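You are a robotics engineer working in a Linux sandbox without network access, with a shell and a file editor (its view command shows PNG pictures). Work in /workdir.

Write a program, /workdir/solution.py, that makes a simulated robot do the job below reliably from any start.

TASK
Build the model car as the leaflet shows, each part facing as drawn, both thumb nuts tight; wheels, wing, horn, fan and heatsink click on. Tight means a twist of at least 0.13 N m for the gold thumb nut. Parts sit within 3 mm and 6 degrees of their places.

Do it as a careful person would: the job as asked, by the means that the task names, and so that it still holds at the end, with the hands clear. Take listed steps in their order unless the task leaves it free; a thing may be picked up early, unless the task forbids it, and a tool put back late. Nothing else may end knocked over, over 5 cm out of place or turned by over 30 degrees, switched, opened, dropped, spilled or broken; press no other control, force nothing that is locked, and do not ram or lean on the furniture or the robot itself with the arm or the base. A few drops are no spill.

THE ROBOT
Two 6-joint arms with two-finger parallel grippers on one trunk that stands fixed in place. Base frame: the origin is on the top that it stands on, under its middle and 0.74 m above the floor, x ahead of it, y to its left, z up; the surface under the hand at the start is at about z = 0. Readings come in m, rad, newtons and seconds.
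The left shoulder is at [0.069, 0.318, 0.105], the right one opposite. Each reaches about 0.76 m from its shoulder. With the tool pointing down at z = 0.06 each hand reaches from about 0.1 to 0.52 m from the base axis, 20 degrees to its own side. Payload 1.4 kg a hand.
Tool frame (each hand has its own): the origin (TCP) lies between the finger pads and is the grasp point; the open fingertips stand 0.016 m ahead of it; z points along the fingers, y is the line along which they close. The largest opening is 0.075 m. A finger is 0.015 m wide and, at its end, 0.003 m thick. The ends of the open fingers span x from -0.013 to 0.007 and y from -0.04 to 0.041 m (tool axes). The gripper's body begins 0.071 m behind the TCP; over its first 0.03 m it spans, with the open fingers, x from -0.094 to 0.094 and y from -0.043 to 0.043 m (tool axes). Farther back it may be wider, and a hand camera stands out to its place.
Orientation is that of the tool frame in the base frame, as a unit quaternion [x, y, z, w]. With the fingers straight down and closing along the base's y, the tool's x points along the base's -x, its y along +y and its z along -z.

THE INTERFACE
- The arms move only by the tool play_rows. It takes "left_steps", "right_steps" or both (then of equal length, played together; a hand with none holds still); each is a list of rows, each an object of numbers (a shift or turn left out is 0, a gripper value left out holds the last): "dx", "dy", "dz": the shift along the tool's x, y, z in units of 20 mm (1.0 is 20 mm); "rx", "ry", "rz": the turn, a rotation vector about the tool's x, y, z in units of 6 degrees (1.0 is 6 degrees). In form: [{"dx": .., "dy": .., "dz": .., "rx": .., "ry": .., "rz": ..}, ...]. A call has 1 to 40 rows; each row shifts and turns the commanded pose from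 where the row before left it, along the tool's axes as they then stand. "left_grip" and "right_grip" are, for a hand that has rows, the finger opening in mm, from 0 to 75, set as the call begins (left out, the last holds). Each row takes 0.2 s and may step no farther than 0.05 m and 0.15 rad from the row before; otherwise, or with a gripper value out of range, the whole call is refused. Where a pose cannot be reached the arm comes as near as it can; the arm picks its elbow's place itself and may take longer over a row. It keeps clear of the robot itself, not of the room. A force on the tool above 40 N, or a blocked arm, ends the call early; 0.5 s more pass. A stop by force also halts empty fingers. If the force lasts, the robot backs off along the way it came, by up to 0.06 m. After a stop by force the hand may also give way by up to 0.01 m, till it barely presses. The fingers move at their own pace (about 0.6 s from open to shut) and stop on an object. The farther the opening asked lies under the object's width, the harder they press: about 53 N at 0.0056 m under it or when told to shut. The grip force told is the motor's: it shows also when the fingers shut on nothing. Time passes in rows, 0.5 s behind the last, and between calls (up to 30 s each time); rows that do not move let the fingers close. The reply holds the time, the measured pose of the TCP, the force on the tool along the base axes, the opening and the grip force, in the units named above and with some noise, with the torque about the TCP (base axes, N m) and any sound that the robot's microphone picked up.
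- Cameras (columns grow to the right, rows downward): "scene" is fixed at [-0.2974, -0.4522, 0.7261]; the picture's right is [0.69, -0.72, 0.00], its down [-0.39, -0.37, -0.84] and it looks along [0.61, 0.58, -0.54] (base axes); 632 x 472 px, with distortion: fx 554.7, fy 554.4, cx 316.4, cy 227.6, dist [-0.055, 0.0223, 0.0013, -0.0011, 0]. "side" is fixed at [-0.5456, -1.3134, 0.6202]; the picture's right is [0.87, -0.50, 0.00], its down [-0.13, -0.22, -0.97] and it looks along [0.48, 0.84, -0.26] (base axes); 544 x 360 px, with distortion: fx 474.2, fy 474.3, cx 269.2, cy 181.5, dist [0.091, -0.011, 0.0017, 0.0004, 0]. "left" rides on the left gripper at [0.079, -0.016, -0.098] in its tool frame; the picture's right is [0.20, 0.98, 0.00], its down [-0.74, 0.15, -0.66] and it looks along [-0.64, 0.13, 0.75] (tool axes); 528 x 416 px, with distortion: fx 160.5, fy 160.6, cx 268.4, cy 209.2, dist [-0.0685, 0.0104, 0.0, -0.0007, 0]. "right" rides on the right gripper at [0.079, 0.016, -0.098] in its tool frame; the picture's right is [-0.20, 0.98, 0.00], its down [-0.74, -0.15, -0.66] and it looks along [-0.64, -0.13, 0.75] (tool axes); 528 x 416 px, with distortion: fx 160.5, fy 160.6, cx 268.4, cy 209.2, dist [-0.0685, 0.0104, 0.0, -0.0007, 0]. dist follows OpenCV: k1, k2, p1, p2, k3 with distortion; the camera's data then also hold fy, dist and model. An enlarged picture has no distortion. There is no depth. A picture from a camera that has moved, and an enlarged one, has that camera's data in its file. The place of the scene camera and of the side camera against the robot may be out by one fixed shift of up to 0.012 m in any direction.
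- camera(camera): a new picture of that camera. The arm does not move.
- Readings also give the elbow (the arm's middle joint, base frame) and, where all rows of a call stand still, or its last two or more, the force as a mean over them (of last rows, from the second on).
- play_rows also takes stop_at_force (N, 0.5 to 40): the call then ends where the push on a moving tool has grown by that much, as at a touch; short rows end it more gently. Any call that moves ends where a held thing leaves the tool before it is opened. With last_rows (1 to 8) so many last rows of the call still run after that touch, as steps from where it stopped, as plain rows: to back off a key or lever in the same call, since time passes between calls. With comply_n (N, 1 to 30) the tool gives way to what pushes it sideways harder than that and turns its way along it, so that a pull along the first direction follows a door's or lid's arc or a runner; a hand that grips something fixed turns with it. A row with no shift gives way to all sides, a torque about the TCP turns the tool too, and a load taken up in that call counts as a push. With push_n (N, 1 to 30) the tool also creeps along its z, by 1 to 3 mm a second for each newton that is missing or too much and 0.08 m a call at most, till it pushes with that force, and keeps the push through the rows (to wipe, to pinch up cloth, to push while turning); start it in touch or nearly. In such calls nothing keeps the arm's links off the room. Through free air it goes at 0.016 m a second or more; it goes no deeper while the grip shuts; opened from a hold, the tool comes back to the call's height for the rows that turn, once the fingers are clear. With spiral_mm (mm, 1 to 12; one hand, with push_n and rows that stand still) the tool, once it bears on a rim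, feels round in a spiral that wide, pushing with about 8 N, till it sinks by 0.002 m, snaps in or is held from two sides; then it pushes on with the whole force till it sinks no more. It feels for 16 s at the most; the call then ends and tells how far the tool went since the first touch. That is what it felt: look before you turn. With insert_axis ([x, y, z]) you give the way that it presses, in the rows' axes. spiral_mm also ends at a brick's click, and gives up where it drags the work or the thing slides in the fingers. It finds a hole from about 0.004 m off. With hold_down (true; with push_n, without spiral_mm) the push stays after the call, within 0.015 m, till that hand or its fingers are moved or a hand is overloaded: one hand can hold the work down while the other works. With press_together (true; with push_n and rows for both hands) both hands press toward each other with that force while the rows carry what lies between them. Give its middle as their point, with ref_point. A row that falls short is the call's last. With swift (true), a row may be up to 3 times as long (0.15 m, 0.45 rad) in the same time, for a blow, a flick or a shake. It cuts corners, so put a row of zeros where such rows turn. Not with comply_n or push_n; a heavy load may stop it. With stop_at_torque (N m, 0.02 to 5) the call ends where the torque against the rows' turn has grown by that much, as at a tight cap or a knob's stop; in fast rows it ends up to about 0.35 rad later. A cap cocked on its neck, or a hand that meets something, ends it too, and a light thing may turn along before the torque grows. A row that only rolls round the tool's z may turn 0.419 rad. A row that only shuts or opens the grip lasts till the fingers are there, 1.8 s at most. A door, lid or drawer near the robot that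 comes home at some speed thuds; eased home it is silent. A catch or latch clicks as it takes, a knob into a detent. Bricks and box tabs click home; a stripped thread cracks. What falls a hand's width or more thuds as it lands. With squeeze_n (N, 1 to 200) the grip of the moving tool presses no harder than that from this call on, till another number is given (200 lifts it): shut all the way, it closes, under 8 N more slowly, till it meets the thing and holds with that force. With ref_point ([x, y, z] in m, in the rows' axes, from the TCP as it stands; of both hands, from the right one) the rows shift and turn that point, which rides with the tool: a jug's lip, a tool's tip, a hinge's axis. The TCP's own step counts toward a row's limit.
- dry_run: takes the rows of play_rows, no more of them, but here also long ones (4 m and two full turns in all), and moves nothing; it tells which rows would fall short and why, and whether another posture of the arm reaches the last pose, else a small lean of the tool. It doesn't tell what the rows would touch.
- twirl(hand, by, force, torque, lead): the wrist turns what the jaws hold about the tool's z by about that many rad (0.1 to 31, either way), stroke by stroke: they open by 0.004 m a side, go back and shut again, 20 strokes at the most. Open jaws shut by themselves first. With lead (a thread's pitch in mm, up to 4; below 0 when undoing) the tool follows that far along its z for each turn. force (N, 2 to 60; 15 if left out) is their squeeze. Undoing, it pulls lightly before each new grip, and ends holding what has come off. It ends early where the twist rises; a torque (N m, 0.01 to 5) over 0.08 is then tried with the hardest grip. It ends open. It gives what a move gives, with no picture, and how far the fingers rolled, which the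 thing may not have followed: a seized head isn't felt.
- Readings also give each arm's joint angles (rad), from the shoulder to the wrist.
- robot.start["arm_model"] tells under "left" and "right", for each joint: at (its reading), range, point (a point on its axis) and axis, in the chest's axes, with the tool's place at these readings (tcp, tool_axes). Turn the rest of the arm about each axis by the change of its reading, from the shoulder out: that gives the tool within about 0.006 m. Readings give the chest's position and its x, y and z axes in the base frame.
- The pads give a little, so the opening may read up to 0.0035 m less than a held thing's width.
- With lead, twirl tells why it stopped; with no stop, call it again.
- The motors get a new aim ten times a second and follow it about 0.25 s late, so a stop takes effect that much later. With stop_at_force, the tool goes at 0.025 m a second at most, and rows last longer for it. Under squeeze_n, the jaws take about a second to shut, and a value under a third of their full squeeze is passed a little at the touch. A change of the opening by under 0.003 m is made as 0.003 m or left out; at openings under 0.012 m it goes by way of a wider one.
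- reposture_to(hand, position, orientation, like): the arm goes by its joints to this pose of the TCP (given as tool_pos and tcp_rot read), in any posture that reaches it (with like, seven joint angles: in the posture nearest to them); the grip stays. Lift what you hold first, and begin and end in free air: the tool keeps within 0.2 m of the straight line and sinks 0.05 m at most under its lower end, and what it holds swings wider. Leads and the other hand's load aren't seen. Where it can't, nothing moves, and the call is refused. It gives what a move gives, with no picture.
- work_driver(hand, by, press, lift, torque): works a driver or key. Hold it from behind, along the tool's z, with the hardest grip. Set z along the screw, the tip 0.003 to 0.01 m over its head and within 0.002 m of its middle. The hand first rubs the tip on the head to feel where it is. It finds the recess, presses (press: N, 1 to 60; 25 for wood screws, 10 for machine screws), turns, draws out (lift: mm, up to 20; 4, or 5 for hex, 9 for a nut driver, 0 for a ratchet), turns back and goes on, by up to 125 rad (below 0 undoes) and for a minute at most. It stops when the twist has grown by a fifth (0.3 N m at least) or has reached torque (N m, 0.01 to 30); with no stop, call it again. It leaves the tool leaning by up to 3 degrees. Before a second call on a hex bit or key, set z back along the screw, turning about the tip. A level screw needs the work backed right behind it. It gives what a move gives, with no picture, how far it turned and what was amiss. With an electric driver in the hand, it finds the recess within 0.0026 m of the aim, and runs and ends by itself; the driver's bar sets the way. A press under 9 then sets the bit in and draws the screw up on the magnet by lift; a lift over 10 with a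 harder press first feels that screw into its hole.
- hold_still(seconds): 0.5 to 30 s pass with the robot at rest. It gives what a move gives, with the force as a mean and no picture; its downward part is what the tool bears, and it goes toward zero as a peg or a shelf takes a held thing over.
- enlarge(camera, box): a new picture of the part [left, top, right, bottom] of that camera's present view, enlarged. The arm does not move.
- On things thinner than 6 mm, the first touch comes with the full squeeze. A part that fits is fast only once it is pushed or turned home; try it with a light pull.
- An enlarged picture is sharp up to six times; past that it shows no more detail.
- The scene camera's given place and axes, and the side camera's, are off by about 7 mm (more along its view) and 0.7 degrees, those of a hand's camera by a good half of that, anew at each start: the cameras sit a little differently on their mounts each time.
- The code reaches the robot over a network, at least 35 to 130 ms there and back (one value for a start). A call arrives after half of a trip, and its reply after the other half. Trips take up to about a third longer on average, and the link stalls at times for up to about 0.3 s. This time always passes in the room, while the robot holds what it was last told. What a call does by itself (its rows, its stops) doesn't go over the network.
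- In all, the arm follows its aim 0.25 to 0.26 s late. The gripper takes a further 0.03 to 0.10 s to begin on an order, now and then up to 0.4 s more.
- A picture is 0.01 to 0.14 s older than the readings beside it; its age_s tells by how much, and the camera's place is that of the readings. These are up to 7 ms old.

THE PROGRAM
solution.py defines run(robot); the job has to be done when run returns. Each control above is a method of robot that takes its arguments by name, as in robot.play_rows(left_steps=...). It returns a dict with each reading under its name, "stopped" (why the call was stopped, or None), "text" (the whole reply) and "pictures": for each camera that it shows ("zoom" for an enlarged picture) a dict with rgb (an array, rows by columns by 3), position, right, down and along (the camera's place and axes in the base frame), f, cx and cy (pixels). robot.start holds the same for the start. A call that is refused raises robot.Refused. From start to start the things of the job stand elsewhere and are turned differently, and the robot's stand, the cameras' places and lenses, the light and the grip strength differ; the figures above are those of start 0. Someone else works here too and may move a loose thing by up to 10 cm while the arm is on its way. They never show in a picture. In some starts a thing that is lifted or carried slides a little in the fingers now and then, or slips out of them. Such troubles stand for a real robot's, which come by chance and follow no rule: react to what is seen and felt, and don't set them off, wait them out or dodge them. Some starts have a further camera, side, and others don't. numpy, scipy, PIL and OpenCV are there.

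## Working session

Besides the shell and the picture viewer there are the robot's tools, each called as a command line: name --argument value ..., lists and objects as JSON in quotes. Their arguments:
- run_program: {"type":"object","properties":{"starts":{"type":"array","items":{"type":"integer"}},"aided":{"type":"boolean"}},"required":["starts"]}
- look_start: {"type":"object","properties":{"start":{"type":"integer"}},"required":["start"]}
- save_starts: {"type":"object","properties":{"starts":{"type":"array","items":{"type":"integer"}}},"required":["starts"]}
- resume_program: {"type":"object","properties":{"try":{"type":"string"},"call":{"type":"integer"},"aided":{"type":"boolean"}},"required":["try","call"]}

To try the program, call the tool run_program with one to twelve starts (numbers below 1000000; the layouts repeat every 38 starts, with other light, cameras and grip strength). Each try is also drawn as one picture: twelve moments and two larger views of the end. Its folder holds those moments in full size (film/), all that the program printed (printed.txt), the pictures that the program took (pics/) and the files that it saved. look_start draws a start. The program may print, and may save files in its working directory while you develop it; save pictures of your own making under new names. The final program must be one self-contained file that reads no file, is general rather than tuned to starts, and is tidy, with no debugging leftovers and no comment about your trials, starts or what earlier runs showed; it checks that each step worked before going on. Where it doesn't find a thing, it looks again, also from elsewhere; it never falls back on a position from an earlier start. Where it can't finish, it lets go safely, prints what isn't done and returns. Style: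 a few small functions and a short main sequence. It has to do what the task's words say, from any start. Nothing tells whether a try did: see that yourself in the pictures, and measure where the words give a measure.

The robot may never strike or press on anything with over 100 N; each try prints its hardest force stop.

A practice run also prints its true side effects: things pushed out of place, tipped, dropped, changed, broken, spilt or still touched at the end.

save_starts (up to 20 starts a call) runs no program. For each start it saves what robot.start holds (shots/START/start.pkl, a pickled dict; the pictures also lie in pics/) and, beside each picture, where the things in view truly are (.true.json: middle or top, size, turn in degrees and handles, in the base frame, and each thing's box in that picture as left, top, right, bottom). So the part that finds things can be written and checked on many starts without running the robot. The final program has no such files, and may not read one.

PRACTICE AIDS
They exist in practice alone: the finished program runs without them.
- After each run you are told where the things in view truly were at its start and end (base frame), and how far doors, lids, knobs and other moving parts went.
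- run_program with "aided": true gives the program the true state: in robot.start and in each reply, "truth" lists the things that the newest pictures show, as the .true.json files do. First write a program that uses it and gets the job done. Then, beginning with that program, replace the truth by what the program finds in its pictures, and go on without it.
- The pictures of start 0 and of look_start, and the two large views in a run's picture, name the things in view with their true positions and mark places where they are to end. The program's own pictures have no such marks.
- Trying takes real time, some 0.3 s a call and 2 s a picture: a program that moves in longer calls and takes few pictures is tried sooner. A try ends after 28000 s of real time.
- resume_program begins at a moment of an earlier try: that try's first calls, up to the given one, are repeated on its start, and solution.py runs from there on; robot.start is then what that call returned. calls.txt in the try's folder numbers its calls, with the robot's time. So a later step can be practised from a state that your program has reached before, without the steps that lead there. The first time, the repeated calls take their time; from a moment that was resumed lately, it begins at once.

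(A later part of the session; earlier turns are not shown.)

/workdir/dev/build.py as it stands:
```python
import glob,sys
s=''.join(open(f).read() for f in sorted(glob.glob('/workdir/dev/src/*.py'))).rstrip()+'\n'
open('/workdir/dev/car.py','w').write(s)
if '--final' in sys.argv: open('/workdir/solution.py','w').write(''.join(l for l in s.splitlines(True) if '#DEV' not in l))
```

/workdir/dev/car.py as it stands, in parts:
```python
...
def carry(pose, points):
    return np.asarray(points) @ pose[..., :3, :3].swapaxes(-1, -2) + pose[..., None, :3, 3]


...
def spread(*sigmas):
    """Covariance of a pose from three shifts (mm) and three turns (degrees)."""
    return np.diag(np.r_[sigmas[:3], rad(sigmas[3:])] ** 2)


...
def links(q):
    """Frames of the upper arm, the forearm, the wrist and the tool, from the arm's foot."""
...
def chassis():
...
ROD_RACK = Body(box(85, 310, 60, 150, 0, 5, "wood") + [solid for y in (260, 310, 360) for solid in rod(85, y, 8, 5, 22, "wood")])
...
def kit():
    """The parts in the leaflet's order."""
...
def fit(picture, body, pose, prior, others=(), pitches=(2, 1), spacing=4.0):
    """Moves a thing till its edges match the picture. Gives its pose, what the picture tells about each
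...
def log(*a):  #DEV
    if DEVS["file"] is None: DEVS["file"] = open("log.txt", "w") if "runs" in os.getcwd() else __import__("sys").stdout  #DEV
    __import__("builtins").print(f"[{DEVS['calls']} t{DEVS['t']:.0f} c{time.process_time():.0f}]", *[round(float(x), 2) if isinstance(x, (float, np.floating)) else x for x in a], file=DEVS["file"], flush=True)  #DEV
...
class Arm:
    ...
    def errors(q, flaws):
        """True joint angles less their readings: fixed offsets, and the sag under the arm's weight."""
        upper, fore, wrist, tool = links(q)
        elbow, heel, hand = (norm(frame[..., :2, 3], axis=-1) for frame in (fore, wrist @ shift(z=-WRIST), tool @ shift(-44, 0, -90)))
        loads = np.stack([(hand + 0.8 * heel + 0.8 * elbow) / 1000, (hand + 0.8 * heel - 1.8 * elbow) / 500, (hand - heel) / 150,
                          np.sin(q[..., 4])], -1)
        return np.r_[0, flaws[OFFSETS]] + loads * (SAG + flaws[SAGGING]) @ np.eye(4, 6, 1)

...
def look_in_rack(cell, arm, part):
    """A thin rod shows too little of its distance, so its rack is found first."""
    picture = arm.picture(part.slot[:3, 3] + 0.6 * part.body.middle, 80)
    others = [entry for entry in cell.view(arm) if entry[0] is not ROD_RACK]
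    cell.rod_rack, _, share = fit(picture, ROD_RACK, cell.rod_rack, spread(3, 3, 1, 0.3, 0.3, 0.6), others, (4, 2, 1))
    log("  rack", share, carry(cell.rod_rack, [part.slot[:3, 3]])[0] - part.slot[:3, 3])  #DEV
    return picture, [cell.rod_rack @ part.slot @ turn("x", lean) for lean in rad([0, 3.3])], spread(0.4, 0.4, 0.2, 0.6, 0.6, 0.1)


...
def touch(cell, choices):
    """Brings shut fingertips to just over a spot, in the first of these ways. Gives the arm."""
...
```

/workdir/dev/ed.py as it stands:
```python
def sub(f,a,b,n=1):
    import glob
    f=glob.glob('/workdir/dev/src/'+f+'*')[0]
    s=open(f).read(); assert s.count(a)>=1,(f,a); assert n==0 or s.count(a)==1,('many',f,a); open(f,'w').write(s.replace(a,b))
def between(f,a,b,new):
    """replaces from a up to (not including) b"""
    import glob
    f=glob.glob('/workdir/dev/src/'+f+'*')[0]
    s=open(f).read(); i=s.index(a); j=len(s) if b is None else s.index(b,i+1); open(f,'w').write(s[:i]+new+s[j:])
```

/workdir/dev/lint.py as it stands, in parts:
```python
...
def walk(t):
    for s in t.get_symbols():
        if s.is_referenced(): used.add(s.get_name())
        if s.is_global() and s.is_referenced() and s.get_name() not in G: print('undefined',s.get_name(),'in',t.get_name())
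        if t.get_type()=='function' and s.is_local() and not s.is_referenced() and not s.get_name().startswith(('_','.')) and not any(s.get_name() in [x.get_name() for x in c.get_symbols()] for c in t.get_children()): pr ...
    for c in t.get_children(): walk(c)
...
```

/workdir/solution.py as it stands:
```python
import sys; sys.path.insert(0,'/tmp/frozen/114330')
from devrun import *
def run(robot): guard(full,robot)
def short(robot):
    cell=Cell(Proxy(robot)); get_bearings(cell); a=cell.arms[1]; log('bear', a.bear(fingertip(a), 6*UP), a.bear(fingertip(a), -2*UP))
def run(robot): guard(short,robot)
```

run_program --starts '[281]'

```text
start 281: the program ran to its end; ended at 88 s after 57 calls; force stops 0; side effects: none; picture: runs/056_start281/film.png
truly, at the start (base frame, m): car motor middle [0.61, -0.233, 0.022], turned -15.0 degrees; steering servo middle [0.278, -0.21, 0.017], turned -55.0 degrees; yellow receiver middle [0.38, 0.284, 0.009], turned 137.0 degrees; green speed controller middle [0.3, 0.481, 0.012], turned 167.0 degrees; hardcase battery middle [0.156, -0.001, 0.012], turned 176.0 degrees; battery strap middle [0.245, 0.03, 0.012], turned -90.0 degrees; front bumper middle [0.561, 0.398, 0.008], turned 29.0 degrees; body post middle [0.475, 0.39, 0.04], turned -90.0 degrees; body post middle [0.475, 0.34, 0.04], turned -90.0 degrees; aerial tube middle [0.474, 0.287, 0.061], turned -90.0 degrees; motor heatsink middle [0.281, -0.104, 0.009], turned -128.0 degrees; steering horn middle [0.269, 0.314, 0.006], turned -140.0 degrees; cooling fan middle [0.345, 0.363, 0.006], turned -119.0 degrees; gold thumb nut middle [0.19, 0.252, 0.007], turned -67.0 degrees; gold thumb nut middle [0.373, 0.22, 0.007], turned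 8.0 degrees; rear wing middle [0.349, -0.344, 0.011], turned -174.0 degrees
truly, at the end (base frame, m): car motor middle [0.61, -0.233, 0.022], turned -15.0 degrees; steering servo middle [0.278, -0.21, 0.017], turned -55.0 degrees; yellow receiver middle [0.38, 0.284, 0.009], turned 137.0 degrees; green speed controller middle [0.3, 0.481, 0.012], turned 167.0 degrees; hardcase battery middle [0.156, -0.001, 0.012], turned 176.0 degrees; battery strap middle [0.245, 0.03, 0.012], turned -90.0 degrees; front bumper middle [0.561, 0.398, 0.008], turned 29.0 degrees; body post middle [0.475, 0.39, 0.04], turned -90.0 degrees; body post middle [0.475, 0.34, 0.04], turned -90.0 degrees; aerial tube middle [0.474, 0.287, 0.061], turned -90.0 degrees; motor heatsink middle [0.281, -0.104, 0.009], turned -128.0 degrees; steering horn middle [0.269, 0.314, 0.006], turned -140.0 degrees; cooling fan middle [0.345, 0.363, 0.006], turned -119.0 degrees; gold thumb nut middle [0.19, 0.252, 0.007], turned -67.0 degrees; gold thumb nut middle [0.373, 0.22, 0.007], turned 8.0 degrees; rear wing middle [0.349, -0.344, 0.011], turned -174.0 degrees
```

```bash
cd /workdir; sed 's/  */ /g' runs/056_start281/log.txt | cut -c1-170 | head -40
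```

```text
[4 t10 c3] chassis 0.34 [389. 47.23 2.63 0.5 -0.04 0.32]
[5 t10 c4] leaflet [-24 32 0] 333.97 49.24
[8 t16 c4] fingers left 0.42 0.4 [-3. 1.18 -7.14 -0.2 0.09 -0.05]
[8 t16 c4] fingers left 0.43 0.4 [-2.96 1.2 -7.21 -0.22 0.11 -0.04]
[8 t16 c4] fingers left 0.43 0.4 [-2.97 1.19 -7.23 -0.22 0.11 -0.05]
[9 t16 c5] sight left 0.67 tcp off [-9.97 16.76 -6.31 -1.21 -0.79 0.61]
[12 t21 c5] fingers left 0.53 0.51 [ 0.01 0. 0.31 -0.14 0.15 0.02]
[12 t21 c5] fingers left 0.53 0.51 [ 0.02 0.01 0.34 -0.15 0.15 0.03]
[13 t21 c6] sight left 0.57 tcp off [-0.71 -1.19 -1. -0.11 -0.34 0.2 ]
[16 t25 c6] fingers left 0.56 0.55 [ 0.07 0.01 -0.06 -0.07 0.12 -0.04]
[17 t25 c7] sight left 0.5 tcp off [ 0.87 -0.77 -0.25 0.37 0.41 0.03]
[20 t30 c7] sight left 0.62 tcp off [ 1.04 1.56 0. -0.45 0.08 -0.11]
[23 t34 c7] sight left 0.58 tcp off [-0.35 -0.42 0.32 0.3 -0.13 -0.17]
[26 t38 c7] sight left 0.67 tcp off [-0.38 0.09 0.04 -0.09 -0.04 0.04]
[29 t41 c8] sight left 0.6 tcp off [-0.1 0.11 0.03 0.08 0.02 -0.06]
[29 t41 c8] mounts [391.23 29.44 0. 0. 0. 0.32]
[29 t41 c8] flaws left [ 1.84 15.18 -2.39 0.25 -1.25 0.28 -1.29 0.06 -0.71 -0.01 0.05 0.02 0.46 0.2 1.08 -0.11 0.74 0.22 -0.07 0.11 0.1 ]
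[34 t51 c8] fingers right 0.49 0.46 [ 3.64 -2.12 -5.57 -0.18 -0.04 0.11]
[34 t51 c8] fingers right 0.49 0.47 [ 3.64 -2.12 -5.56 -0.18 -0.04 0.11]
[35 t51 c9] sight right 0.56 tcp off [ 0.04 3.22 -1.62 0.26 -2.3 1.41]
[39 t56 c10] sight right 0.53 tcp off [-1.54 -2.55 0.85 -0.8 0.46 0.75]
[43 t61 c11] sight right 0.62 tcp off [-1.11 -0.25 0.34 0.31 0.23 -0.07]
[46 t67 c12] sight right 0.49 tcp off [-0.48 0.54 0.68 -0.4 0.09 0.22]
[49 t73 c12] sight right 0.64 tcp off [ 0.43 -0.02 -0.2 -0.33 0.13 0.03]
[52 t80 c12] sight right 0.57 tcp off [ 0.57 0.63 -0.42 -0.14 -0.05 0.11]
[55 t85 c12] sight right 0.52 tcp off [-0.26 -0.85 -0.28 0.14 0.05 0.04]
[55 t85 c12] mounts [387.88 29.02 0. 0. 0. 0.32]
[55 t85 c12] flaws right [-0.24 -1.49 -2.22 0.22 -0.99 0.55 -0.66 0.25 -1.79 -0.01 -0.25 0.04 0.22 0.05 -0.84 1.28 2.22 0.13 0.14 0.16 0.15]
[57 t88 c12] bear True True
```

```bash
cd /workdir; cp -r dev/src dev/src_057; python3 dev/build.py --final; wc solution.py; sed -n 1,30p solution.py | cut -c1-200; grep -n -i "log(\|show(\|checkpoint\|DEV\|pickle\|open(\|trial\b\|start [0-9]\|DEG" solution.py | cut -c1-140 | head -20; python3 - <<'E'
import ast,builtins,re
s=open('/workdir/solution.py').read(); t=ast.parse(s)
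names={n.id for n in ast.walk(t) if isinstance(n,ast.Name) and isinstance(n.ctx,ast.Load)}|{n.attr for n in ast.walk(t) if isinstance(n,ast.Attribute) and isinstance(n.ctx,ast.Load)}
stored={n.id for n in ast.walk(t) if isinstance(n,ast.Name) and isinstance(n.ctx,ast.Store)}|{n.name for n in ast.walk(t) if isinstance(n,(ast.FunctionDef,ast.ClassDef))}|{a.arg for n in ast.walk(t) if isinstance(n,ast.arguments) for a in n.args+n.kwonlyargs+[x for x in (n.vararg,n.kwarg) if x]}|{(a.asname or a.name) for n in ast.walk(t) if isinstance(n,(ast.Import,ast.ImportFrom)) for a in n.names}|{n.name for n in ast.walk(t) if isinstance(n,ast.ExceptHandler) and n.name}
print('undefined',{n.id for n in ast.walk(t) if isinstance(n,ast.Name) and isinstance(n.ctx,ast.Load)}-stored-set(dir(builtins)))
print('unused',stored-names); print('attrs unused',{n.attr for n in ast.walk(t) if isinstance(n,ast.Attribute) and isinstance(n.ctx,ast.Store)}-names)
for f in ast.walk(t):
    if isinstance(f,ast.FunctionDef):
        st={n.id for n in ast.walk(f) if isinstance(n,ast.Name) and isinstance(n.ctx,ast.Store)}|{a.arg for a in f.args.args}; ld={n.id for n in ast.walk(f) if isinstance(n,ast.Name) and isinstance(n.ctx,ast.Load)}
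        if st-ld-{'_','self'}: print(f.name,st-ld-{'_','self'})
print('blank runs',len(re.findall(r'\n\n\n\n',s)),'longest',max(map(len,s.splitlines())))
E
python3 -c "import sys; sys.path.insert(0,'/workdir'); import solution; print(len(solution.kit()))"; rm -rf __pycache__
```

```text
  2252  15952 122213 solution.py
import itertools
import re
from collections import namedtuple
from contextlib import suppress

import cv2
import numpy as np
from scipy.optimize import least_squares
from scipy.spatial.transform import Rotation

cv2.setNumThreads(1)
inv, norm, rad = np.linalg.inv, np.linalg.norm, np.radians


class Trouble(Exception):
    """A step did not work out."""


class Impasse(Trouble):
    """A step did not work out, and is not likely to at another try."""


# ---------------------------------------------------------------- geometry

def shift(x=0.0, y=0.0, z=0.0):
    pose = np.tile(np.eye(4), np.broadcast(x, y, z).shape + (1, 1))
    pose[..., 0, 3], pose[..., 1, 3], pose[..., 2, 3] = x, y, z
    return pose


53:    """Distance (mm) and angle (degrees) between two poses."""
55:    return norm(a[..., :3, 3] - b[..., :3, 3], axis=-1), np.degrees(np.arccos(np.clip(cosine, -1, 1)))
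59:    """Poses along a straight line to a goal, at most so many mm and degrees apart."""
73:    """Covariance of a pose from three shifts (mm) and three turns (degrees)."""
436:    return np.log(tones ** (1 / GAMMA) + 15)
553:    first, second = np.split(np.log(np.array([PAINTS[name] for name in names], float).reshape(-1, 3) + 15)[index], 2)
1148:    tones, value = np.log(rgb + 0.06), rgb.max(-1)
1150:    hue, strength = np.angle(colour, deg=True), np.abs(colour)
1468:    for cost, push, *stance in sorted(trials, key=lambda trial: trial[0]):
1618:    def trial(slip, doubt):
1621:    pose, share = trial(HERE, doubt)
1625:            slid = max((trial(slip, spread(3, 0.3, 3, askew, 6, askew)) for slip in slips), key=lambda result: result[1])
1632:        pose, share = trial(HERE, doubt)
2042:    tilt = np.degrees(norm(off[3:5]))
undefined set()
unused {'__init__', '_'}
attrs unused set()
look_in_rack {'share'}
errors {'upper'}
blank runs 0 longest 163
20
```

```bash
cd /workdir/dev; python3 - <<'E'
from ed import *
sub('90','''    cell.rod_rack, _, share = fit(picture, ROD_RACK, cell.rod_rack, spread(3, 3, 1, 0.3, 0.3, 0.6), others, (4, 2, 1))
    log("  rack", share, carry(''','''    cell.rod_rack = fit(picture, ROD_RACK, cell.rod_rack, spread(3, 3, 1, 0.3, 0.3, 0.6), others, (4, 2, 1))[0]
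    log("  rack", carry(''')
sub('50','        upper, fore, wrist, tool = links(q)\n','        _, fore, wrist, tool = links(q)\n')
sub('10','import itertools\n','''"""Builds the model car. Parts are found by fitting their shapes to the hand cameras' pictures, and are placed by sight and
by touch. Lengths are in mm; the world frame lies on the bench under the middle of the chassis."""
import itertools
''')
E
cd ..; python3 dev/build.py --final; python3 -c "import sys; sys.dont_write_bytecode=True; sys.path.insert(0,'/workdir'); import solution; print(len(solution.kit()))"; cp solution.py dev/final_057.py; grep -n "default_rng\|RandomState" solution.py; df -h /workdir | tail -1
```

```text
20
925:        self.random, self.busy = np.random.default_rng(0), None
/dev/vda        252G   34G   48G  42% /
```

run_program --starts '[304,305,306,307,308,309,310,311,312,313,314,315]'

```text
start 304: the program ran to its end; ended at 3091 s after 2067 calls; force stops 0; side effects: none; picture: runs/057_start304/film.png
truly, at the start (base frame, m): car motor middle [0.17, 0.039, 0.022], turned -103.0 degrees; steering servo middle [0.493, 0.254, 0.017], turned -130.0 degrees; yellow receiver middle [0.176, 0.287, 0.009], turned 139.0 degrees; green speed controller middle [0.3, 0.454, 0.012], turned -92.0 degrees; hardcase battery middle [0.259, 0.048, 0.012], turned -89.0 degrees; battery strap middle [0.245, 0.23, 0.012], turned -90.0 degrees; front bumper middle [0.075, 0.486, 0.008], turned 56.0 degrees; body post middle [0.475, 0.59, 0.04], turned -90.0 degrees; body post middle [0.475, 0.54, 0.04], turned -90.0 degrees; aerial tube middle [0.474, 0.487, 0.061], turned -90.0 degrees; motor heatsink middle [0.477, -0.203, 0.009], turned -142.0 degrees; steering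 horn middle [0.474, 0.4, 0.006], turned 89.0 degrees; cooling fan middle [0.543, 0.563, 0.006], turned 17.0 degrees; gold thumb nut middle [0.123, 0.357, 0.007], turned -25.0 degrees; gold thumb nut middle [0.409, 0.444, 0.007], turned -63.0 degrees; rear wing middle [0.339, -0.066, 0.011], turned 3.0 degrees
truly, at the end (base frame, m): car motor middle [0.383, 0.105, 0.055], turned -90.0 degrees; steering servo middle [0.422, 0.299, 0.05], turned -90.0 degrees; yellow receiver middle [0.421, 0.245, 0.042], turned 90.0 degrees; green speed controller middle [0.42, 0.189, 0.045], turned 90.0 degrees; hardcase battery middle [0.362, 0.224, 0.045], turned -90.0 degrees; battery strap middle [0.362, 0.224, 0.059], turned -90.0 degrees; front bumper middle [0.392, 0.396, 0.041], turned -90.0 degrees; body post middle [0.475, 0.59, 0.04], turned -90.0 degrees; body post middle [0.473, 0.541, 0.04], turned -89.0 degrees; aerial tube middle [0.474, 0.487, 0.061], turned -90.0 degrees; motor heatsink middle [0.391, 0.105, 0.08], turned -88.0 degrees; steering horn middle [0.414, 0.309, 0.067], turned -90.0 degrees; cooling fan middle [0.42, 0.189, 0.059], turned 0.0 degrees; gold thumb nut middle [0.27, -0.007, 0.011], turned 2.0 degrees; gold thumb nut middle [0.362, 0.283, 0.068], turned -102.0 degrees; rear wing middle [0.339, -0.066, 0.011], turned 3.0 degrees
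the motor has slipped out of the fingers
the battery is not where it was
the fan hasn't gone home
the horn hasn't gone home
the thumb nut is not where it was
the thumb nut is not where it was
the thumb nut is not where it was
the thumb nut is not where it was
the thumb nut is nowhere to be seen
the thumb nut is nowhere to be seen
Not fitted: thumb nut, wing, aerial, body post, body post, wheel, wheel, wheel, wheel

start 305: the program ran to its end; ended at 2051 s after 1735 calls; force stops 0; side effects: none; picture: runs/057_start305/film.png
truly, at the start (base frame, m): car motor middle [0.208, -0.336, 0.022], turned -119.0 degrees; steering servo middle [0.259, 0.186, 0.017], turned 25.0 degrees; yellow receiver middle [0.183, 0.033, 0.009], turned 114.0 degrees; green speed controller middle [0.3, 0.25, 0.012], turned -128.0 degrees; hardcase battery middle [0.228, -0.127, 0.012], turned -153.0 degrees; battery strap middle [0.245, 0.03, 0.012], turned -90.0 degrees; front bumper middle [0.555, 0.418, 0.008], turned -162.0 degrees; body post middle [0.475, 0.39, 0.04], turned -90.0 degrees; body post middle [0.475, 0.34, 0.04], turned -90.0 degrees; aerial tube middle [0.474, 0.287, 0.061], turned -90.0 degrees; motor heatsink middle [0.278, -0.218, 0.009], turned 143.0 degrees; steering horn middle [0.219, 0.317, 0.006], turned -121.0 degrees; cooling fan middle [0.257, 0.426, 0.006], turned 78.0 degrees; gold thumb nut middle [0.401, 0.368, 0.007], turned -107.0 degrees; gold thumb nut middle [0.324, 0.46, 0.007], turned 168.0 degrees; rear wing middle [0.366, -0.295, 0.011], turned 6.0 degrees
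truly, at the end (base frame, m): car motor middle [0.384, -0.092, 0.055], turned -90.0 degrees; steering servo middle [0.421, 0.101, 0.05], turned -90.0 degrees; yellow receiver middle [0.421, 0.047, 0.042], turned -90.0 degrees; green speed controller middle [0.421, -0.009, 0.045], turned -90.0 degrees; hardcase battery middle [0.361, 0.026, 0.045], turned -90.0 degrees; battery strap middle [0.361, 0.027, 0.059], turned -90.0 degrees; front bumper middle [0.389, 0.198, 0.041], turned -90.0 degrees; body post middle [0.359, 0.193, 0.068], turned -119.0 degrees; body post middle [0.42, 0.193, 0.068], turned -102.0 degrees; aerial tube middle [0.436, -0.046, 0.089], turned -135.0 degrees; motor heatsink middle [0.392, -0.092, 0.08], turned 90.0 degrees; steering horn middle [0.413, 0.111, 0.067], turned -90.0 degrees; cooling fan middle [0.421, -0.009, 0.059], turned 1.0 degrees; gold thumb nut middle [0.362, -0.033, 0.068], turned -153.0 degrees; gold thumb nut middle [0.362, 0.085, 0.068], turned 27.0 degrees; rear wing middle [0.39, -0.159, 0.107], turned -90.0 degrees
the bumper sits badly in the fingers
the motor is not where it was
the fan hasn't gone home
The car is built.

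start 306: the program ran to its end; ended at 2206 s after 1805 calls; force stops 0; side effects: none; picture: runs/057_start306/film.png
truly, at the start (base frame, m): car motor middle [0.214, -0.172, 0.022], turned 158.0 degrees; steering servo middle [0.333, 0.409, 0.017], turned 177.0 degrees; yellow receiver middle [0.34, 0.475, 0.009], turned -48.0 degrees; green speed controller middle [0.299, 0.349, 0.012], turned 94.0 degrees; hardcase battery middle [0.14, -0.053, 0.012], turned 38.0 degrees; battery strap middle [0.245, 0.03, 0.012], turned -90.0 degrees; front bumper middle [0.559, 0.403, 0.008], turned -156.0 degrees; body post middle [0.475, 0.39, 0.04], turned -90.0 degrees; body post middle [0.475, 0.34, 0.04], turned -90.0 degrees; aerial tube middle [0.474, 0.287, 0.061], turned -90.0 degrees; motor heatsink middle [0.503, -0.035, 0.009], turned 124.0 degrees; steering horn middle [0.289, 0.256, 0.006], turned 112.0 degrees; cooling fan middle [0.25, 0.141, 0.006], turned 10.0 degrees; gold thumb nut middle [0.112, 0.122, 0.007], turned 42.0 degrees; gold thumb nut middle [0.183, 0.065, 0.007], turned -40.0 degrees; rear wing middle [0.256, -0.358, 0.011], turned 80.0 degrees
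truly, at the end (base frame, m): car motor middle [0.384, -0.094, 0.055], turned -90.0 degrees; steering servo middle [0.42, 0.1, 0.05], turned -90.0 degrees; yellow receiver middle [0.421, 0.046, 0.042], turned -90.0 degrees; green speed controller middle [0.421, -0.011, 0.045], turned 90.0 degrees; hardcase battery middle [0.362, 0.024, 0.045], turned 91.0 degrees; battery strap middle [0.362, 0.025, 0.059], turned -90.0 degrees; front bumper middle [0.389, 0.196, 0.041], turned -90.0 degrees; body post middle [0.359, 0.191, 0.068], turned -120.0 degrees; body post middle [0.419, 0.192, 0.068], turned -105.0 degrees; aerial tube middle [0.436, -0.048, 0.089], turned -137.0 degrees; motor heatsink middle [0.392, -0.094, 0.08], turned 91.0 degrees; steering horn middle [0.412, 0.11, 0.067], turned -89.0 degrees; cooling fan middle [0.421, -0.011, 0.059], turned -90.0 degrees; gold thumb nut middle [0.362, 0.083, 0.068], turned 112.0 degrees; gold thumb nut middle [0.362, -0.035, 0.068], turned 88.0 degrees; rear wing middle [0.391, -0.161, 0.107], turned -89.0 degrees
the bumper is not where it was
the servo doesn't lie as it seemed to
The car is built.

start 307: the program ran to its end; ended at 2147 s after 1778 calls; force stops 0; side effects: none; picture: runs/057_start307/film.png
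truly, at the start (base frame, m): car motor middle [0.164, -0.159, 0.022], turned 29.0 degrees; steering servo middle [0.299, -0.022, 0.017], turned 84.0 degrees; yellow receiver middle [0.443, 0.379, 0.009], turned 71.0 degrees; green speed controller middle [0.081, 0.133, 0.012], turned 83.0 degrees; hardcase battery middle [0.23, -0.308, 0.012], turned -1.0 degrees; battery strap middle [0.245, -0.07, 0.012], turned -90.0 degrees; front bumper middle [0.332, 0.314, 0.008], turned 12.0 degrees; body post middle [0.475, 0.29, 0.04], turned -90.0 degrees; body post middle [0.475, 0.24, 0.04], turned -90.0 degrees; aerial tube middle [0.474, 0.187, 0.061], turned -90.0 degrees; motor heatsink middle [0.466, -0.259, 0.009], turned -58.0 degrees; steering horn middle [0.548, 0.321, 0.006], turned 118.0 degrees; cooling fan middle [0.521, 0.373, 0.006], turned 112.0 degrees; gold thumb nut middle [0.274, 0.122, 0.007], turned 160.0 degrees; gold thumb nut middle [0.323, 0.124, 0.007], turned -104.0 degrees; rear wing middle [0.232, -0.425, 0.011], turned -63.0 degrees
truly, at the end (base frame, m): car motor middle [0.385, -0.194, 0.055], turned -90.0 degrees; steering servo middle [0.42, -0.001, 0.05], turned -90.0 degrees; yellow receiver middle [0.42, -0.054, 0.042], turned -90.0 degrees; green speed controller middle [0.421, -0.111, 0.045], turned 90.0 degrees; hardcase battery middle [0.362, -0.076, 0.045], turned 90.0 degrees; battery strap middle [0.361, -0.076, 0.059], turned -90.0 degrees; front bumper middle [0.389, 0.096, 0.041], turned -90.0 degrees; body post middle [0.359, 0.091, 0.068], turned -120.0 degrees; body post middle [0.419, 0.092, 0.068], turned -127.0 degrees; aerial tube middle [0.436, -0.148, 0.089], turned -134.0 degrees; motor heatsink middle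 [0.393, -0.194, 0.08], turned 91.0 degrees; steering horn middle [0.412, 0.009, 0.067], turned -90.0 degrees; cooling fan middle [0.421, -0.111, 0.059], turned 0.0 degrees; gold thumb nut middle [0.362, -0.017, 0.068], turned 120.0 degrees; gold thumb nut middle [0.362, -0.135, 0.068], turned 141.0 degrees; rear wing middle [0.391, -0.261, 0.107], turned -90.0 degrees
the servo is not where it was
The car is built.

start 308: the program ran to its end; ended at 2572 s after 2203 calls; force stops 0; side effects: none; picture: runs/057_start308/film.png
truly, at the start (base frame, m): car motor middle [0.117, -0.075, 0.022], turned 170.0 degrees; steering servo middle [0.383, 0.616, 0.017], turned -28.0 degrees; green speed controller middle [0.637, 0.48, 0.012], turned 90.0 degrees; hardcase battery middle [0.103, 0.076, 0.012], turned -163.0 degrees; battery strap middle [0.245, 0.23, 0.012], turned -90.0 degrees; front bumper middle [0.191, 0.655, 0.008], turned -138.0 degrees; body post middle [0.475, 0.59, 0.04], turned -90.0 degrees; body post middle [0.475, 0.54, 0.04], turned -90.0 degrees; aerial tube middle [0.474, 0.487, 0.061], turned -90.0 degrees; motor heatsink middle [0.345, 0.11, 0.009], turned -72.0 degrees; steering horn middle [0.34, 0.548, 0.006], turned -39.0 degrees; cooling fan middle [0.426, 0.7, 0.006], turned 119.0 degrees; gold thumb nut middle [0.498, 0.432, 0.007], turned 159.0 degrees; rear wing middle [0.321, -0.192, 0.011], turned -117.0 degrees; car wheel middle [0.44, -0.061, 0.034], turned -90.0 degrees; car wheel middle [0.52, -0.061, 0.034], turned -90.0 degrees
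truly, at the end (base frame, m): car motor middle [0.384, 0.106, 0.055], turned -90.0 degrees; steering servo middle [0.421, 0.3, 0.05], turned -90.0 degrees; yellow receiver middle [0.421, 0.246, 0.042], turned 90.0 degrees; green speed controller middle [0.421, 0.19, 0.045], turned 90.0 degrees; hardcase battery middle [0.362, 0.225, 0.045], turned -90.0 degrees; battery strap middle [0.362, 0.226, 0.059], turned 90.0 degrees; front bumper middle [0.391, 0.396, 0.041], turned -90.0 degrees; body post middle [0.361, 0.392, 0.068], turned -105.0 degrees; body post middle [0.421, 0.392, 0.068], turned -106.0 degrees; aerial tube middle [0.436, 0.147, 0.089], turned -131.0 degrees; motor heatsink middle [0.392, 0.106, 0.08], turned -91.0 degrees; steering horn middle [0.413, 0.31, 0.067], turned -90.0 degrees; cooling fan middle [0.421, 0.19, 0.059], turned 179.0 degrees; gold thumb nut middle [0.362, 0.284, 0.068], turned -85.0 degrees; gold thumb nut middle [0.362, 0.166, 0.068], turned 141.0 degrees; rear wing middle [0.389, 0.039, 0.107], turned -90.0 degrees
the fingers missed the fan
the battery is not where it was
the fan doesn't lie as it seemed to
the thumb nut doesn't lie as it seemed to
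the wheel doesn't enter its seat
the wheel doesn't enter its seat
the wheel doesn't lie as it seemed to
The car is built.

start 309: the program ran to its end; ended at 2332 s after 1795 calls; force stops 0; side effects: none; picture: runs/057_start309/film.png
truly, at the start (base frame, m): car motor middle [0.214, 0.172, 0.022], turned -11.0 degrees; steering servo middle [0.082, 0.483, 0.017], turned 31.0 degrees; green speed controller middle [0.355, 0.554, 0.012], turned 29.0 degrees; hardcase battery middle [0.336, 0.15, 0.012], turned 109.0 degrees; battery strap middle [0.245, 0.33, 0.012], turned -90.0 degrees; front bumper middle [0.198, 0.712, 0.008], turned 127.0 degrees; body post middle [0.475, 0.69, 0.04], turned -90.0 degrees; body post middle [0.475, 0.64, 0.04], turned -90.0 degrees; aerial tube middle [0.474, 0.587, 0.061], turned -90.0 degrees; motor heatsink middle [0.217, 0.007, 0.009], turned 89.0 degrees; steering horn middle [0.335, 0.704, 0.006], turned 53.0 degrees; cooling fan middle [0.398, 0.714, 0.006], turned -67.0 degrees; gold thumb nut middle [0.251, 0.433, 0.007], turned 108.0 degrees; rear wing middle [0.365, -0.039, 0.011], turned -14.0 degrees; car wheel middle [0.44, 0.039, 0.034], turned -90.0 degrees; car wheel middle [0.52, 0.039, 0.034], turned -90.0 degrees
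truly, at the end (base frame, m): car motor middle [0.385, 0.205, 0.055], turned -90.0 degrees; steering servo middle [0.421, 0.398, 0.05], turned -90.0 degrees; yellow receiver middle [0.421, 0.344, 0.042], turned -90.0 degrees; green speed controller middle [0.422, 0.288, 0.045], turned -90.0 degrees; hardcase battery middle [0.362, 0.323, 0.045], turned 90.0 degrees; battery strap middle [0.362, 0.323, 0.059], turned 90.0 degrees; front bumper middle [0.39, 0.495, 0.041], turned -90.0 degrees; body post middle [0.36, 0.49, 0.068], turned -105.0 degrees; body post middle [0.42, 0.49, 0.068], turned -105.0 degrees; aerial tube middle [0.436, 0.245, 0.089], turned -131.0 degrees; motor heatsink middle [0.393, 0.205, 0.08], turned 90.0 degrees; steering horn middle [0.413, 0.408, 0.067], turned -89.0 degrees; cooling fan middle [0.422, 0.288, 0.059], turned -90.0 degrees; gold thumb nut middle [0.363, 0.264, 0.068], turned 163.0 degrees; gold thumb nut middle [0.362, 0.382, 0.068], turned 31.0 degrees; rear wing middle [0.391, 0.138, 0.107], turned -90.0 degrees
the left arm was stopped on its way
The car is built.

start 310: the program ran to its end; ended at 1901 s after 1571 calls; force stops 0; side effects: none; picture: runs/057_start310/film.png
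truly, at the start (base frame, m): car motor middle [0.153, -0.189, 0.022], turned -46.0 degrees; steering servo middle [0.275, 0.366, 0.017], turned 27.0 degrees; yellow receiver middle [0.259, 0.449, 0.009], turned -137.0 degrees; green speed controller middle [0.224, 0.562, 0.012], turned 137.0 degrees; hardcase battery middle [0.117, 0.114, 0.012], turned 148.0 degrees; battery strap middle [0.245, 0.13, 0.012], turned -90.0 degrees; front bumper middle [0.368, 0.427, 0.008], turned -163.0 degrees; body post middle [0.475, 0.49, 0.04], turned -90.0 degrees; body post middle [0.475, 0.44, 0.04], turned -90.0 degrees; aerial tube middle [0.474, 0.387, 0.061], turned -90.0 degrees; motor heatsink middle [0.491, -0.321, 0.009], turned -113.0 degrees; steering horn middle [0.236, 0.257, 0.006], turned -95.0 degrees; cooling fan middle [0.382, 0.326, 0.006], turned 42.0 degrees; gold thumb nut middle [0.322, 0.559, 0.007], turned 40.0 degrees; gold thumb nut middle [0.611, 0.402, 0.007], turned 10.0 degrees; rear wing middle [0.294, -0.056, 0.011], turned 180.0 degrees
truly, at the end (base frame, m): car motor middle [0.385, 0.004, 0.055], turned -90.0 degrees; steering servo middle [0.42, 0.198, 0.05], turned -90.0 degrees; yellow receiver middle [0.421, 0.144, 0.042], turned 90.0 degrees; green speed controller middle [0.421, 0.089, 0.045], turned 90.0 degrees; hardcase battery middle [0.362, 0.123, 0.045], turned 91.0 degrees; battery strap middle [0.361, 0.123, 0.059], turned -90.0 degrees; front bumper middle [0.389, 0.294, 0.041], turned -89.0 degrees; body post middle [0.359, 0.29, 0.068], turned -120.0 degrees; body post middle [0.419, 0.29, 0.068], turned -105.0 degrees; aerial tube middle [0.439, 0.049, 0.089], turned -139.0 degrees; motor heatsink middle [0.393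, 0.004, 0.08], turned -90.0 degrees; steering horn middle [0.412, 0.208, 0.067], turned -89.0 degrees; cooling fan middle [0.421, 0.089, 0.059], turned 1.0 degrees; gold thumb nut middle [0.362, 0.064, 0.068], turned -85.0 degrees; gold thumb nut middle [0.362, 0.182, 0.068], turned -113.0 degrees; rear wing middle [0.391, -0.062, 0.107], turned -90.0 degrees
the horn is not where it was
The car is built.

start 311: the program ran to its end; ended at 2569 s after 1885 calls; force stops 0; side effects: none; picture: runs/057_start311/film.png
truly, at the start (base frame, m): car motor middle [0.147, 0.077, 0.022], turned -7.0 degrees; steering servo middle [0.126, 0.009, 0.017], turned 172.0 degrees; yellow receiver middle [0.363, 0.197, 0.009], turned 107.0 degrees; green speed controller middle [0.295, 0.266, 0.012], turned -146.0 degrees; hardcase battery middle [0.14, -0.144, 0.012], turned -130.0 degrees; battery strap middle [0.245, 0.03, 0.012], turned -90.0 degrees; front bumper middle [0.143, 0.417, 0.008], turned 45.0 degrees; body post middle [0.475, 0.39, 0.04], turned -90.0 degrees; body post middle [0.475, 0.34, 0.04], turned -90.0 degrees; aerial tube middle [0.474, 0.287, 0.061], turned -90.0 degrees; motor heatsink middle [0.414, -0.118, 0.009], turned -84.0 degrees; steering horn middle [0.313, -0.013, 0.006], turned -170.0 degrees; cooling fan middle [0.511, 0.46, 0.006], turned 129.0 degrees; gold thumb nut middle [0.54, 0.382, 0.007], turned 50.0 degrees; gold thumb nut middle [0.284, 0.452, 0.007], turned -164.0 degrees; rear wing middle [0.287, -0.202, 0.011], turned -109.0 degrees
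truly, at the end (base frame, m): car motor middle [0.385, -0.095, 0.055], turned -89.0 degrees; steering servo middle [0.42, 0.099, 0.05], turned -89.0 degrees; yellow receiver middle [0.421, 0.045, 0.042], turned 91.0 degrees; green speed controller middle [0.422, -0.011, 0.045], turned -90.0 degrees; hardcase battery middle [0.362, 0.024, 0.045], turned -89.0 degrees; battery strap middle [0.361, 0.024, 0.059], turned -90.0 degrees; front bumper middle [0.389, 0.195, 0.041], turned -90.0 degrees; body post middle [0.357, 0.19, 0.068], turned -117.0 degrees; body post middle [0.419, 0.191, 0.068], turned -105.0 degrees; aerial tube middle [0.437, -0.048, 0.089], turned -124.0 degrees; motor heatsink middle [0.393, -0.095, 0.08], turned 90.0 degrees; steering horn middle [0.412, 0.108, 0.067], turned -88.0 degrees; cooling fan middle [0.422, -0.011, 0.059], turned 90.0 degrees; gold thumb nut middle [0.362, 0.082, 0.068], turned -179.0 degrees; gold thumb nut middle [0.362, -0.036, 0.068], turned -131.0 degrees; rear wing middle [0.391, -0.162, 0.107], turned -89.0 degrees
the battery is not where it was
the horn doesn't lie as it seemed to
The car is built.

start 312: the program ran to its end; ended at 2818 s after 2079 calls; force stops 0; side effects: none; picture: runs/057_start312/film.png
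truly, at the start (base frame, m): car motor middle [0.178, 0.063, 0.022], turned 83.0 degrees; steering servo middle [0.241, 0.552, 0.017], turned 48.0 degrees; yellow receiver middle [0.576, 0.658, 0.009], turned -55.0 degrees; green speed controller middle [0.122, 0.412, 0.012], turned -14.0 degrees; hardcase battery middle [0.167, 0.178, 0.012], turned -168.0 degrees; battery strap middle [0.245, 0.38, 0.012], turned -90.0 degrees; front bumper middle [0.314, 0.836, 0.008], turned -88.0 degrees; body post middle [0.475, 0.74, 0.04], turned -90.0 degrees; body post middle [0.475, 0.69, 0.04], turned -90.0 degrees; aerial tube middle [0.474, 0.637, 0.061], turned -90.0 degrees; motor heatsink middle [0.219, 0.274, 0.009], turned -77.0 degrees; cooling fan middle [0.155, 0.644, 0.006], turned 49.0 degrees; gold thumb nut middle [0.375, 0.728, 0.007], turned -171.0 degrees; rear wing middle [0.448, 0.216, 0.011], turned 178.0 degrees; car wheel middle [0.44, 0.089, 0.034], turned -90.0 degrees; car wheel middle [0.52, 0.089, 0.034], turned -90.0 degrees
truly, at the end (base frame, m): car motor middle [0.384, 0.256, 0.058], turned -88.0 degrees; steering servo middle [0.421, 0.448, 0.05], turned -90.0 degrees; yellow receiver middle [0.421, 0.393, 0.042], turned 90.0 degrees; green speed controller middle [0.421, 0.337, 0.045], turned -90.0 degrees; hardcase battery middle [0.167, 0.178, 0.012], turned -168.0 degrees; battery strap middle [0.237, 0.379, 0.012], turned -90.0 degrees; front bumper middle [0.223, -0.063, 0.008], turned -140.0 degrees; body post middle [0.475, 0.74, 0.04], turned -90.0 degrees; body post middle [0.475, 0.69, 0.04], turned -90.0 degrees; aerial tube middle [0.474, 0.637, 0.061], turned -90.0 degrees; motor heatsink middle [0.219, 0.274,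 0.009], turned -77.0 degrees; steering horn middle [0.301, 0.683, 0.006], turned -43.0 degrees; cooling fan middle [0.155, 0.644, 0.006], turned 49.0 degrees; gold thumb nut middle [0.375, 0.728, 0.007], turned -171.0 degrees; gold thumb nut middle [0.256, 0.059, 0.007], turned 85.0 degrees; rear wing middle [0.472, 0.212, 0.011], turned 163.0 degrees
the bumper is not where it was
the bumper sits badly in the fingers
the bumper sits badly in the fingers
the hands can't get at the wing
the motor hasn't gone home
the motor hasn't gone home
the motor has slid too far in the fingers
the motor has slid too far in the fingers
the motor hasn't gone home
the motor hasn't gone home
the motor hasn't gone home
the motor hasn't gone home
the motor hasn't gone home
the motor hasn't gone home
the motor hasn't gone home
Not fitted: motor, battery, fan, horn, heatsink, bumper, strap, thumb nut, thumb nut, wing, aerial, body post, body post, wheel, wheel, wheel, wheel

start 313: the program ran to its end; ended at 2020 s after 1682 calls; force stops 0; side effects: none; picture: runs/057_start313/film.png
truly, at the start (base frame, m): car motor middle [0.284, -0.12, 0.022], turned 75.0 degrees; steering servo middle [0.284, 0.429, 0.017], turned 173.0 degrees; yellow receiver middle [0.505, 0.728, 0.009], turned 6.0 degrees; green speed controller middle [0.314, 0.53, 0.012], turned -33.0 degrees; hardcase battery middle [0.128, 0.099, 0.012], turned -69.0 degrees; battery strap middle [0.245, 0.28, 0.012], turned -90.0 degrees; front bumper middle [0.577, 0.572, 0.008], turned 180.0 degrees; body post middle [0.475, 0.64, 0.04], turned -90.0 degrees; body post middle [0.475, 0.59, 0.04], turned -90.0 degrees; aerial tube middle [0.474, 0.537, 0.061], turned -90.0 degrees;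 motor heatsink middle [0.387, -0.13, 0.009], turned -29.0 degrees; steering horn middle [0.392, 0.663, 0.006], turned -165.0 degrees; cooling fan middle [0.243, 0.732, 0.006], turned 110.0 degrees; gold thumb nut middle [0.415, 0.524, 0.007], turned 6.0 degrees; gold thumb nut middle [0.335, 0.464, 0.007], turned -76.0 degrees; rear wing middle [0.353, 0.047, 0.011], turned 172.0 degrees
truly, at the end (base frame, m): car motor middle [0.383, 0.156, 0.055], turned -90.0 degrees; steering servo middle [0.421, 0.349, 0.05], turned -90.0 degrees; yellow receiver middle [0.421, 0.295, 0.042], turned 90.0 degrees; green speed controller middle [0.421, 0.239, 0.045], turned 90.0 degrees; hardcase battery middle [0.362, 0.274, 0.045], turned -90.0 degrees; battery strap middle [0.362, 0.274, 0.059], turned -90.0 degrees; front bumper middle [0.392, 0.446, 0.041], turned -90.0 degrees; body post middle [0.361, 0.441, 0.068], turned -107.0 degrees; body post middle [0.421, 0.441, 0.068], turned -104.0 degrees; aerial tube middle [0.435, 0.199, 0.089], turned -148.0 degrees; motor heatsink middle [0.391, 0.156, 0.08], turned -91.0 degrees; steering horn middle [0.413, 0.359, 0.067], turned -89.0 degrees; cooling fan middle [0.421, 0.239, 0.059], turned 0.0 degrees; gold thumb nut middle [0.362, 0.333, 0.068], turned 120.0 degrees; gold thumb nut middle [0.362, 0.215, 0.068], turned 41.0 degrees; rear wing middle [0.389, 0.089, 0.107], turned -90.0 degrees
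the bumper sits badly in the fingers
The car is built.

start 314: the program ran to its end; ended at 949 s after 562 calls; force stops 0; side effects: none; picture: runs/057_start314/film.png
truly, at the start (base frame, m): car motor middle [0.14, 0.04, 0.022], turned 103.0 degrees; steering servo middle [0.255, 0.61, 0.017], turned 108.0 degrees; yellow receiver middle [0.583, 0.83, 0.009], turned 66.0 degrees; green speed controller middle [0.436, 0.877, 0.012], turned 24.0 degrees; hardcase battery middle [0.287, 0.275, 0.012], turned -31.0 degrees; battery strap middle [0.245, 0.43, 0.012], turned -90.0 degrees; body post middle [0.475, 0.79, 0.04], turned -90.0 degrees; body post middle [0.475, 0.74, 0.04], turned -90.0 degrees; aerial tube middle [0.474, 0.687, 0.061], turned -90.0 degrees; motor heatsink middle [0.181, 0.239, 0.009], turned 168.0 degrees; steering horn middle [0.151, 0.57, 0.006], turned -151.0 degrees; gold thumb nut middle [0.539, 0.729, 0.007], turned -25.0 degrees; gold thumb nut middle [0.189, 0.382, 0.007], turned -109.0 degrees; rear wing middle [0.267, 0.081, 0.011], turned 138.0 degrees; car wheel middle [0.44, 0.139, 0.034], turned -90.0 degrees; car wheel middle [0.52, 0.139, 0.034], turned -90.0 degrees
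truly, at the end (base frame, m): car motor middle [0.14, 0.04, 0.022], turned 103.0 degrees; steering servo middle [0.421, 0.498, 0.05], turned -91.0 degrees; yellow receiver middle [0.583, 0.83, 0.009], turned 66.0 degrees; green speed controller middle [0.342, 0.034, 0.012], turned -40.0 degrees; hardcase battery middle [0.287, 0.275, 0.012], turned -31.0 degrees; battery strap middle [0.21, 0.421, 0.002], turned -86.0 degrees; front bumper middle [0.431, 0.584, 0.008], turned -167.0 degrees; body post middle [0.475, 0.79, 0.04], turned -90.0 degrees; body post middle [0.475, 0.74, 0.04], turned -90.0 degrees; aerial tube middle [0.474, 0.687, 0.061], turned -90.0 degrees; motor heatsink middle [0.181, 0.239, 0.009], turned 168.0 degrees; steering horn middle [0.151, 0.57, 0.006], turned -151.0 degrees; cooling fan middle [0.373, -0.024, 0.006], turned 37.0 degrees; gold thumb nut middle [0.539, 0.729, 0.007], turned -25.0 degrees; gold thumb nut middle [0.189, 0.382, 0.007], turned -109.0 degrees; rear wing middle [0.267, 0.081, 0.011], turned 138.0 degrees
the strap has slipped out of the fingers
the hands can't get at the receiver
the hands can't get at the bumper
the hands can't get at the thumb nut
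the hands can't get at the receiver
the hands can't get at the receiver
Not fitted: receiver, speed controller, motor, battery, fan, horn, heatsink, bumper, strap, thumb nut, thumb nut, wing, aerial, body post, body post, wheel, wheel, wheel, wheel

start 315: the program ran to its end; ended at 2139 s after 1784 calls; force stops 0; side effects: none; picture: runs/057_start315/film.png
truly, at the start (base frame, m): car motor middle [0.308, -0.015, 0.022], turned -70.0 degrees; steering servo middle [0.181, 0.365, 0.017], turned 88.0 degrees; yellow receiver middle [0.105, 0.472, 0.009], turned 164.0 degrees; green speed controller middle [0.328, 0.5, 0.012], turned 98.0 degrees; hardcase battery middle [0.142, 0.13, 0.012], turned 77.0 degrees; battery strap middle [0.245, 0.23, 0.012], turned -90.0 degrees; front bumper middle [0.398, 0.483, 0.008], turned 10.0 degrees; body post middle [0.475, 0.59, 0.04], turned -90.0 degrees; body post middle [0.475, 0.54, 0.04], turned -90.0 degrees; aerial tube middle [0.474, 0.487, 0.061], turned -90.0 degrees; motor heatsink middle [0.153, -0.036, 0.009], turned 82.0 degrees; steering horn middle [0.204, 0.599, 0.006], turned -154.0 degrees; cooling fan middle [0.557, 0.568, 0.006], turned -76.0 degrees; gold thumb nut middle [0.281, 0.564, 0.007], turned -101.0 degrees; gold thumb nut middle [0.306, 0.291, 0.007], turned -117.0 degrees; rear wing middle [0.204, -0.168, 0.011], turned 138.0 degrees
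truly, at the end (base frame, m): car motor middle [0.384, 0.104, 0.055], turned -90.0 degrees; steering servo middle [0.421, 0.297, 0.05], turned -90.0 degrees; yellow receiver middle [0.421, 0.244, 0.042], turned -90.0 degrees; green speed controller middle [0.421, 0.187, 0.045], turned -90.0 degrees; hardcase battery middle [0.362, 0.223, 0.045], turned 90.0 degrees; battery strap middle [0.362, 0.222, 0.059], turned -90.0 degrees; front bumper middle [0.391, 0.394, 0.041], turned -90.0 degrees; body post middle [0.361, 0.39, 0.068], turned -107.0 degrees; body post middle [0.421, 0.39, 0.068], turned -105.0 degrees; aerial tube middle [0.435, 0.15, 0.089], turned -141.0 degrees; motor heatsink middle [0.392, 0.104, 0.08], turned 89.0 degrees; steering horn middle [0.413, 0.307, 0.067], turned -90.0 degrees; cooling fan middle [0.421, 0.187, 0.059], turned 89.0 degrees; gold thumb nut middle [0.362, 0.282, 0.068], turned -96.0 degrees; gold thumb nut middle [0.362, 0.164, 0.068], turned 164.0 degrees; rear wing middle [0.39, 0.037, 0.107], turned -90.0 degrees
the fan is not where it was
the heatsink hasn't gone home
The car is built.
```

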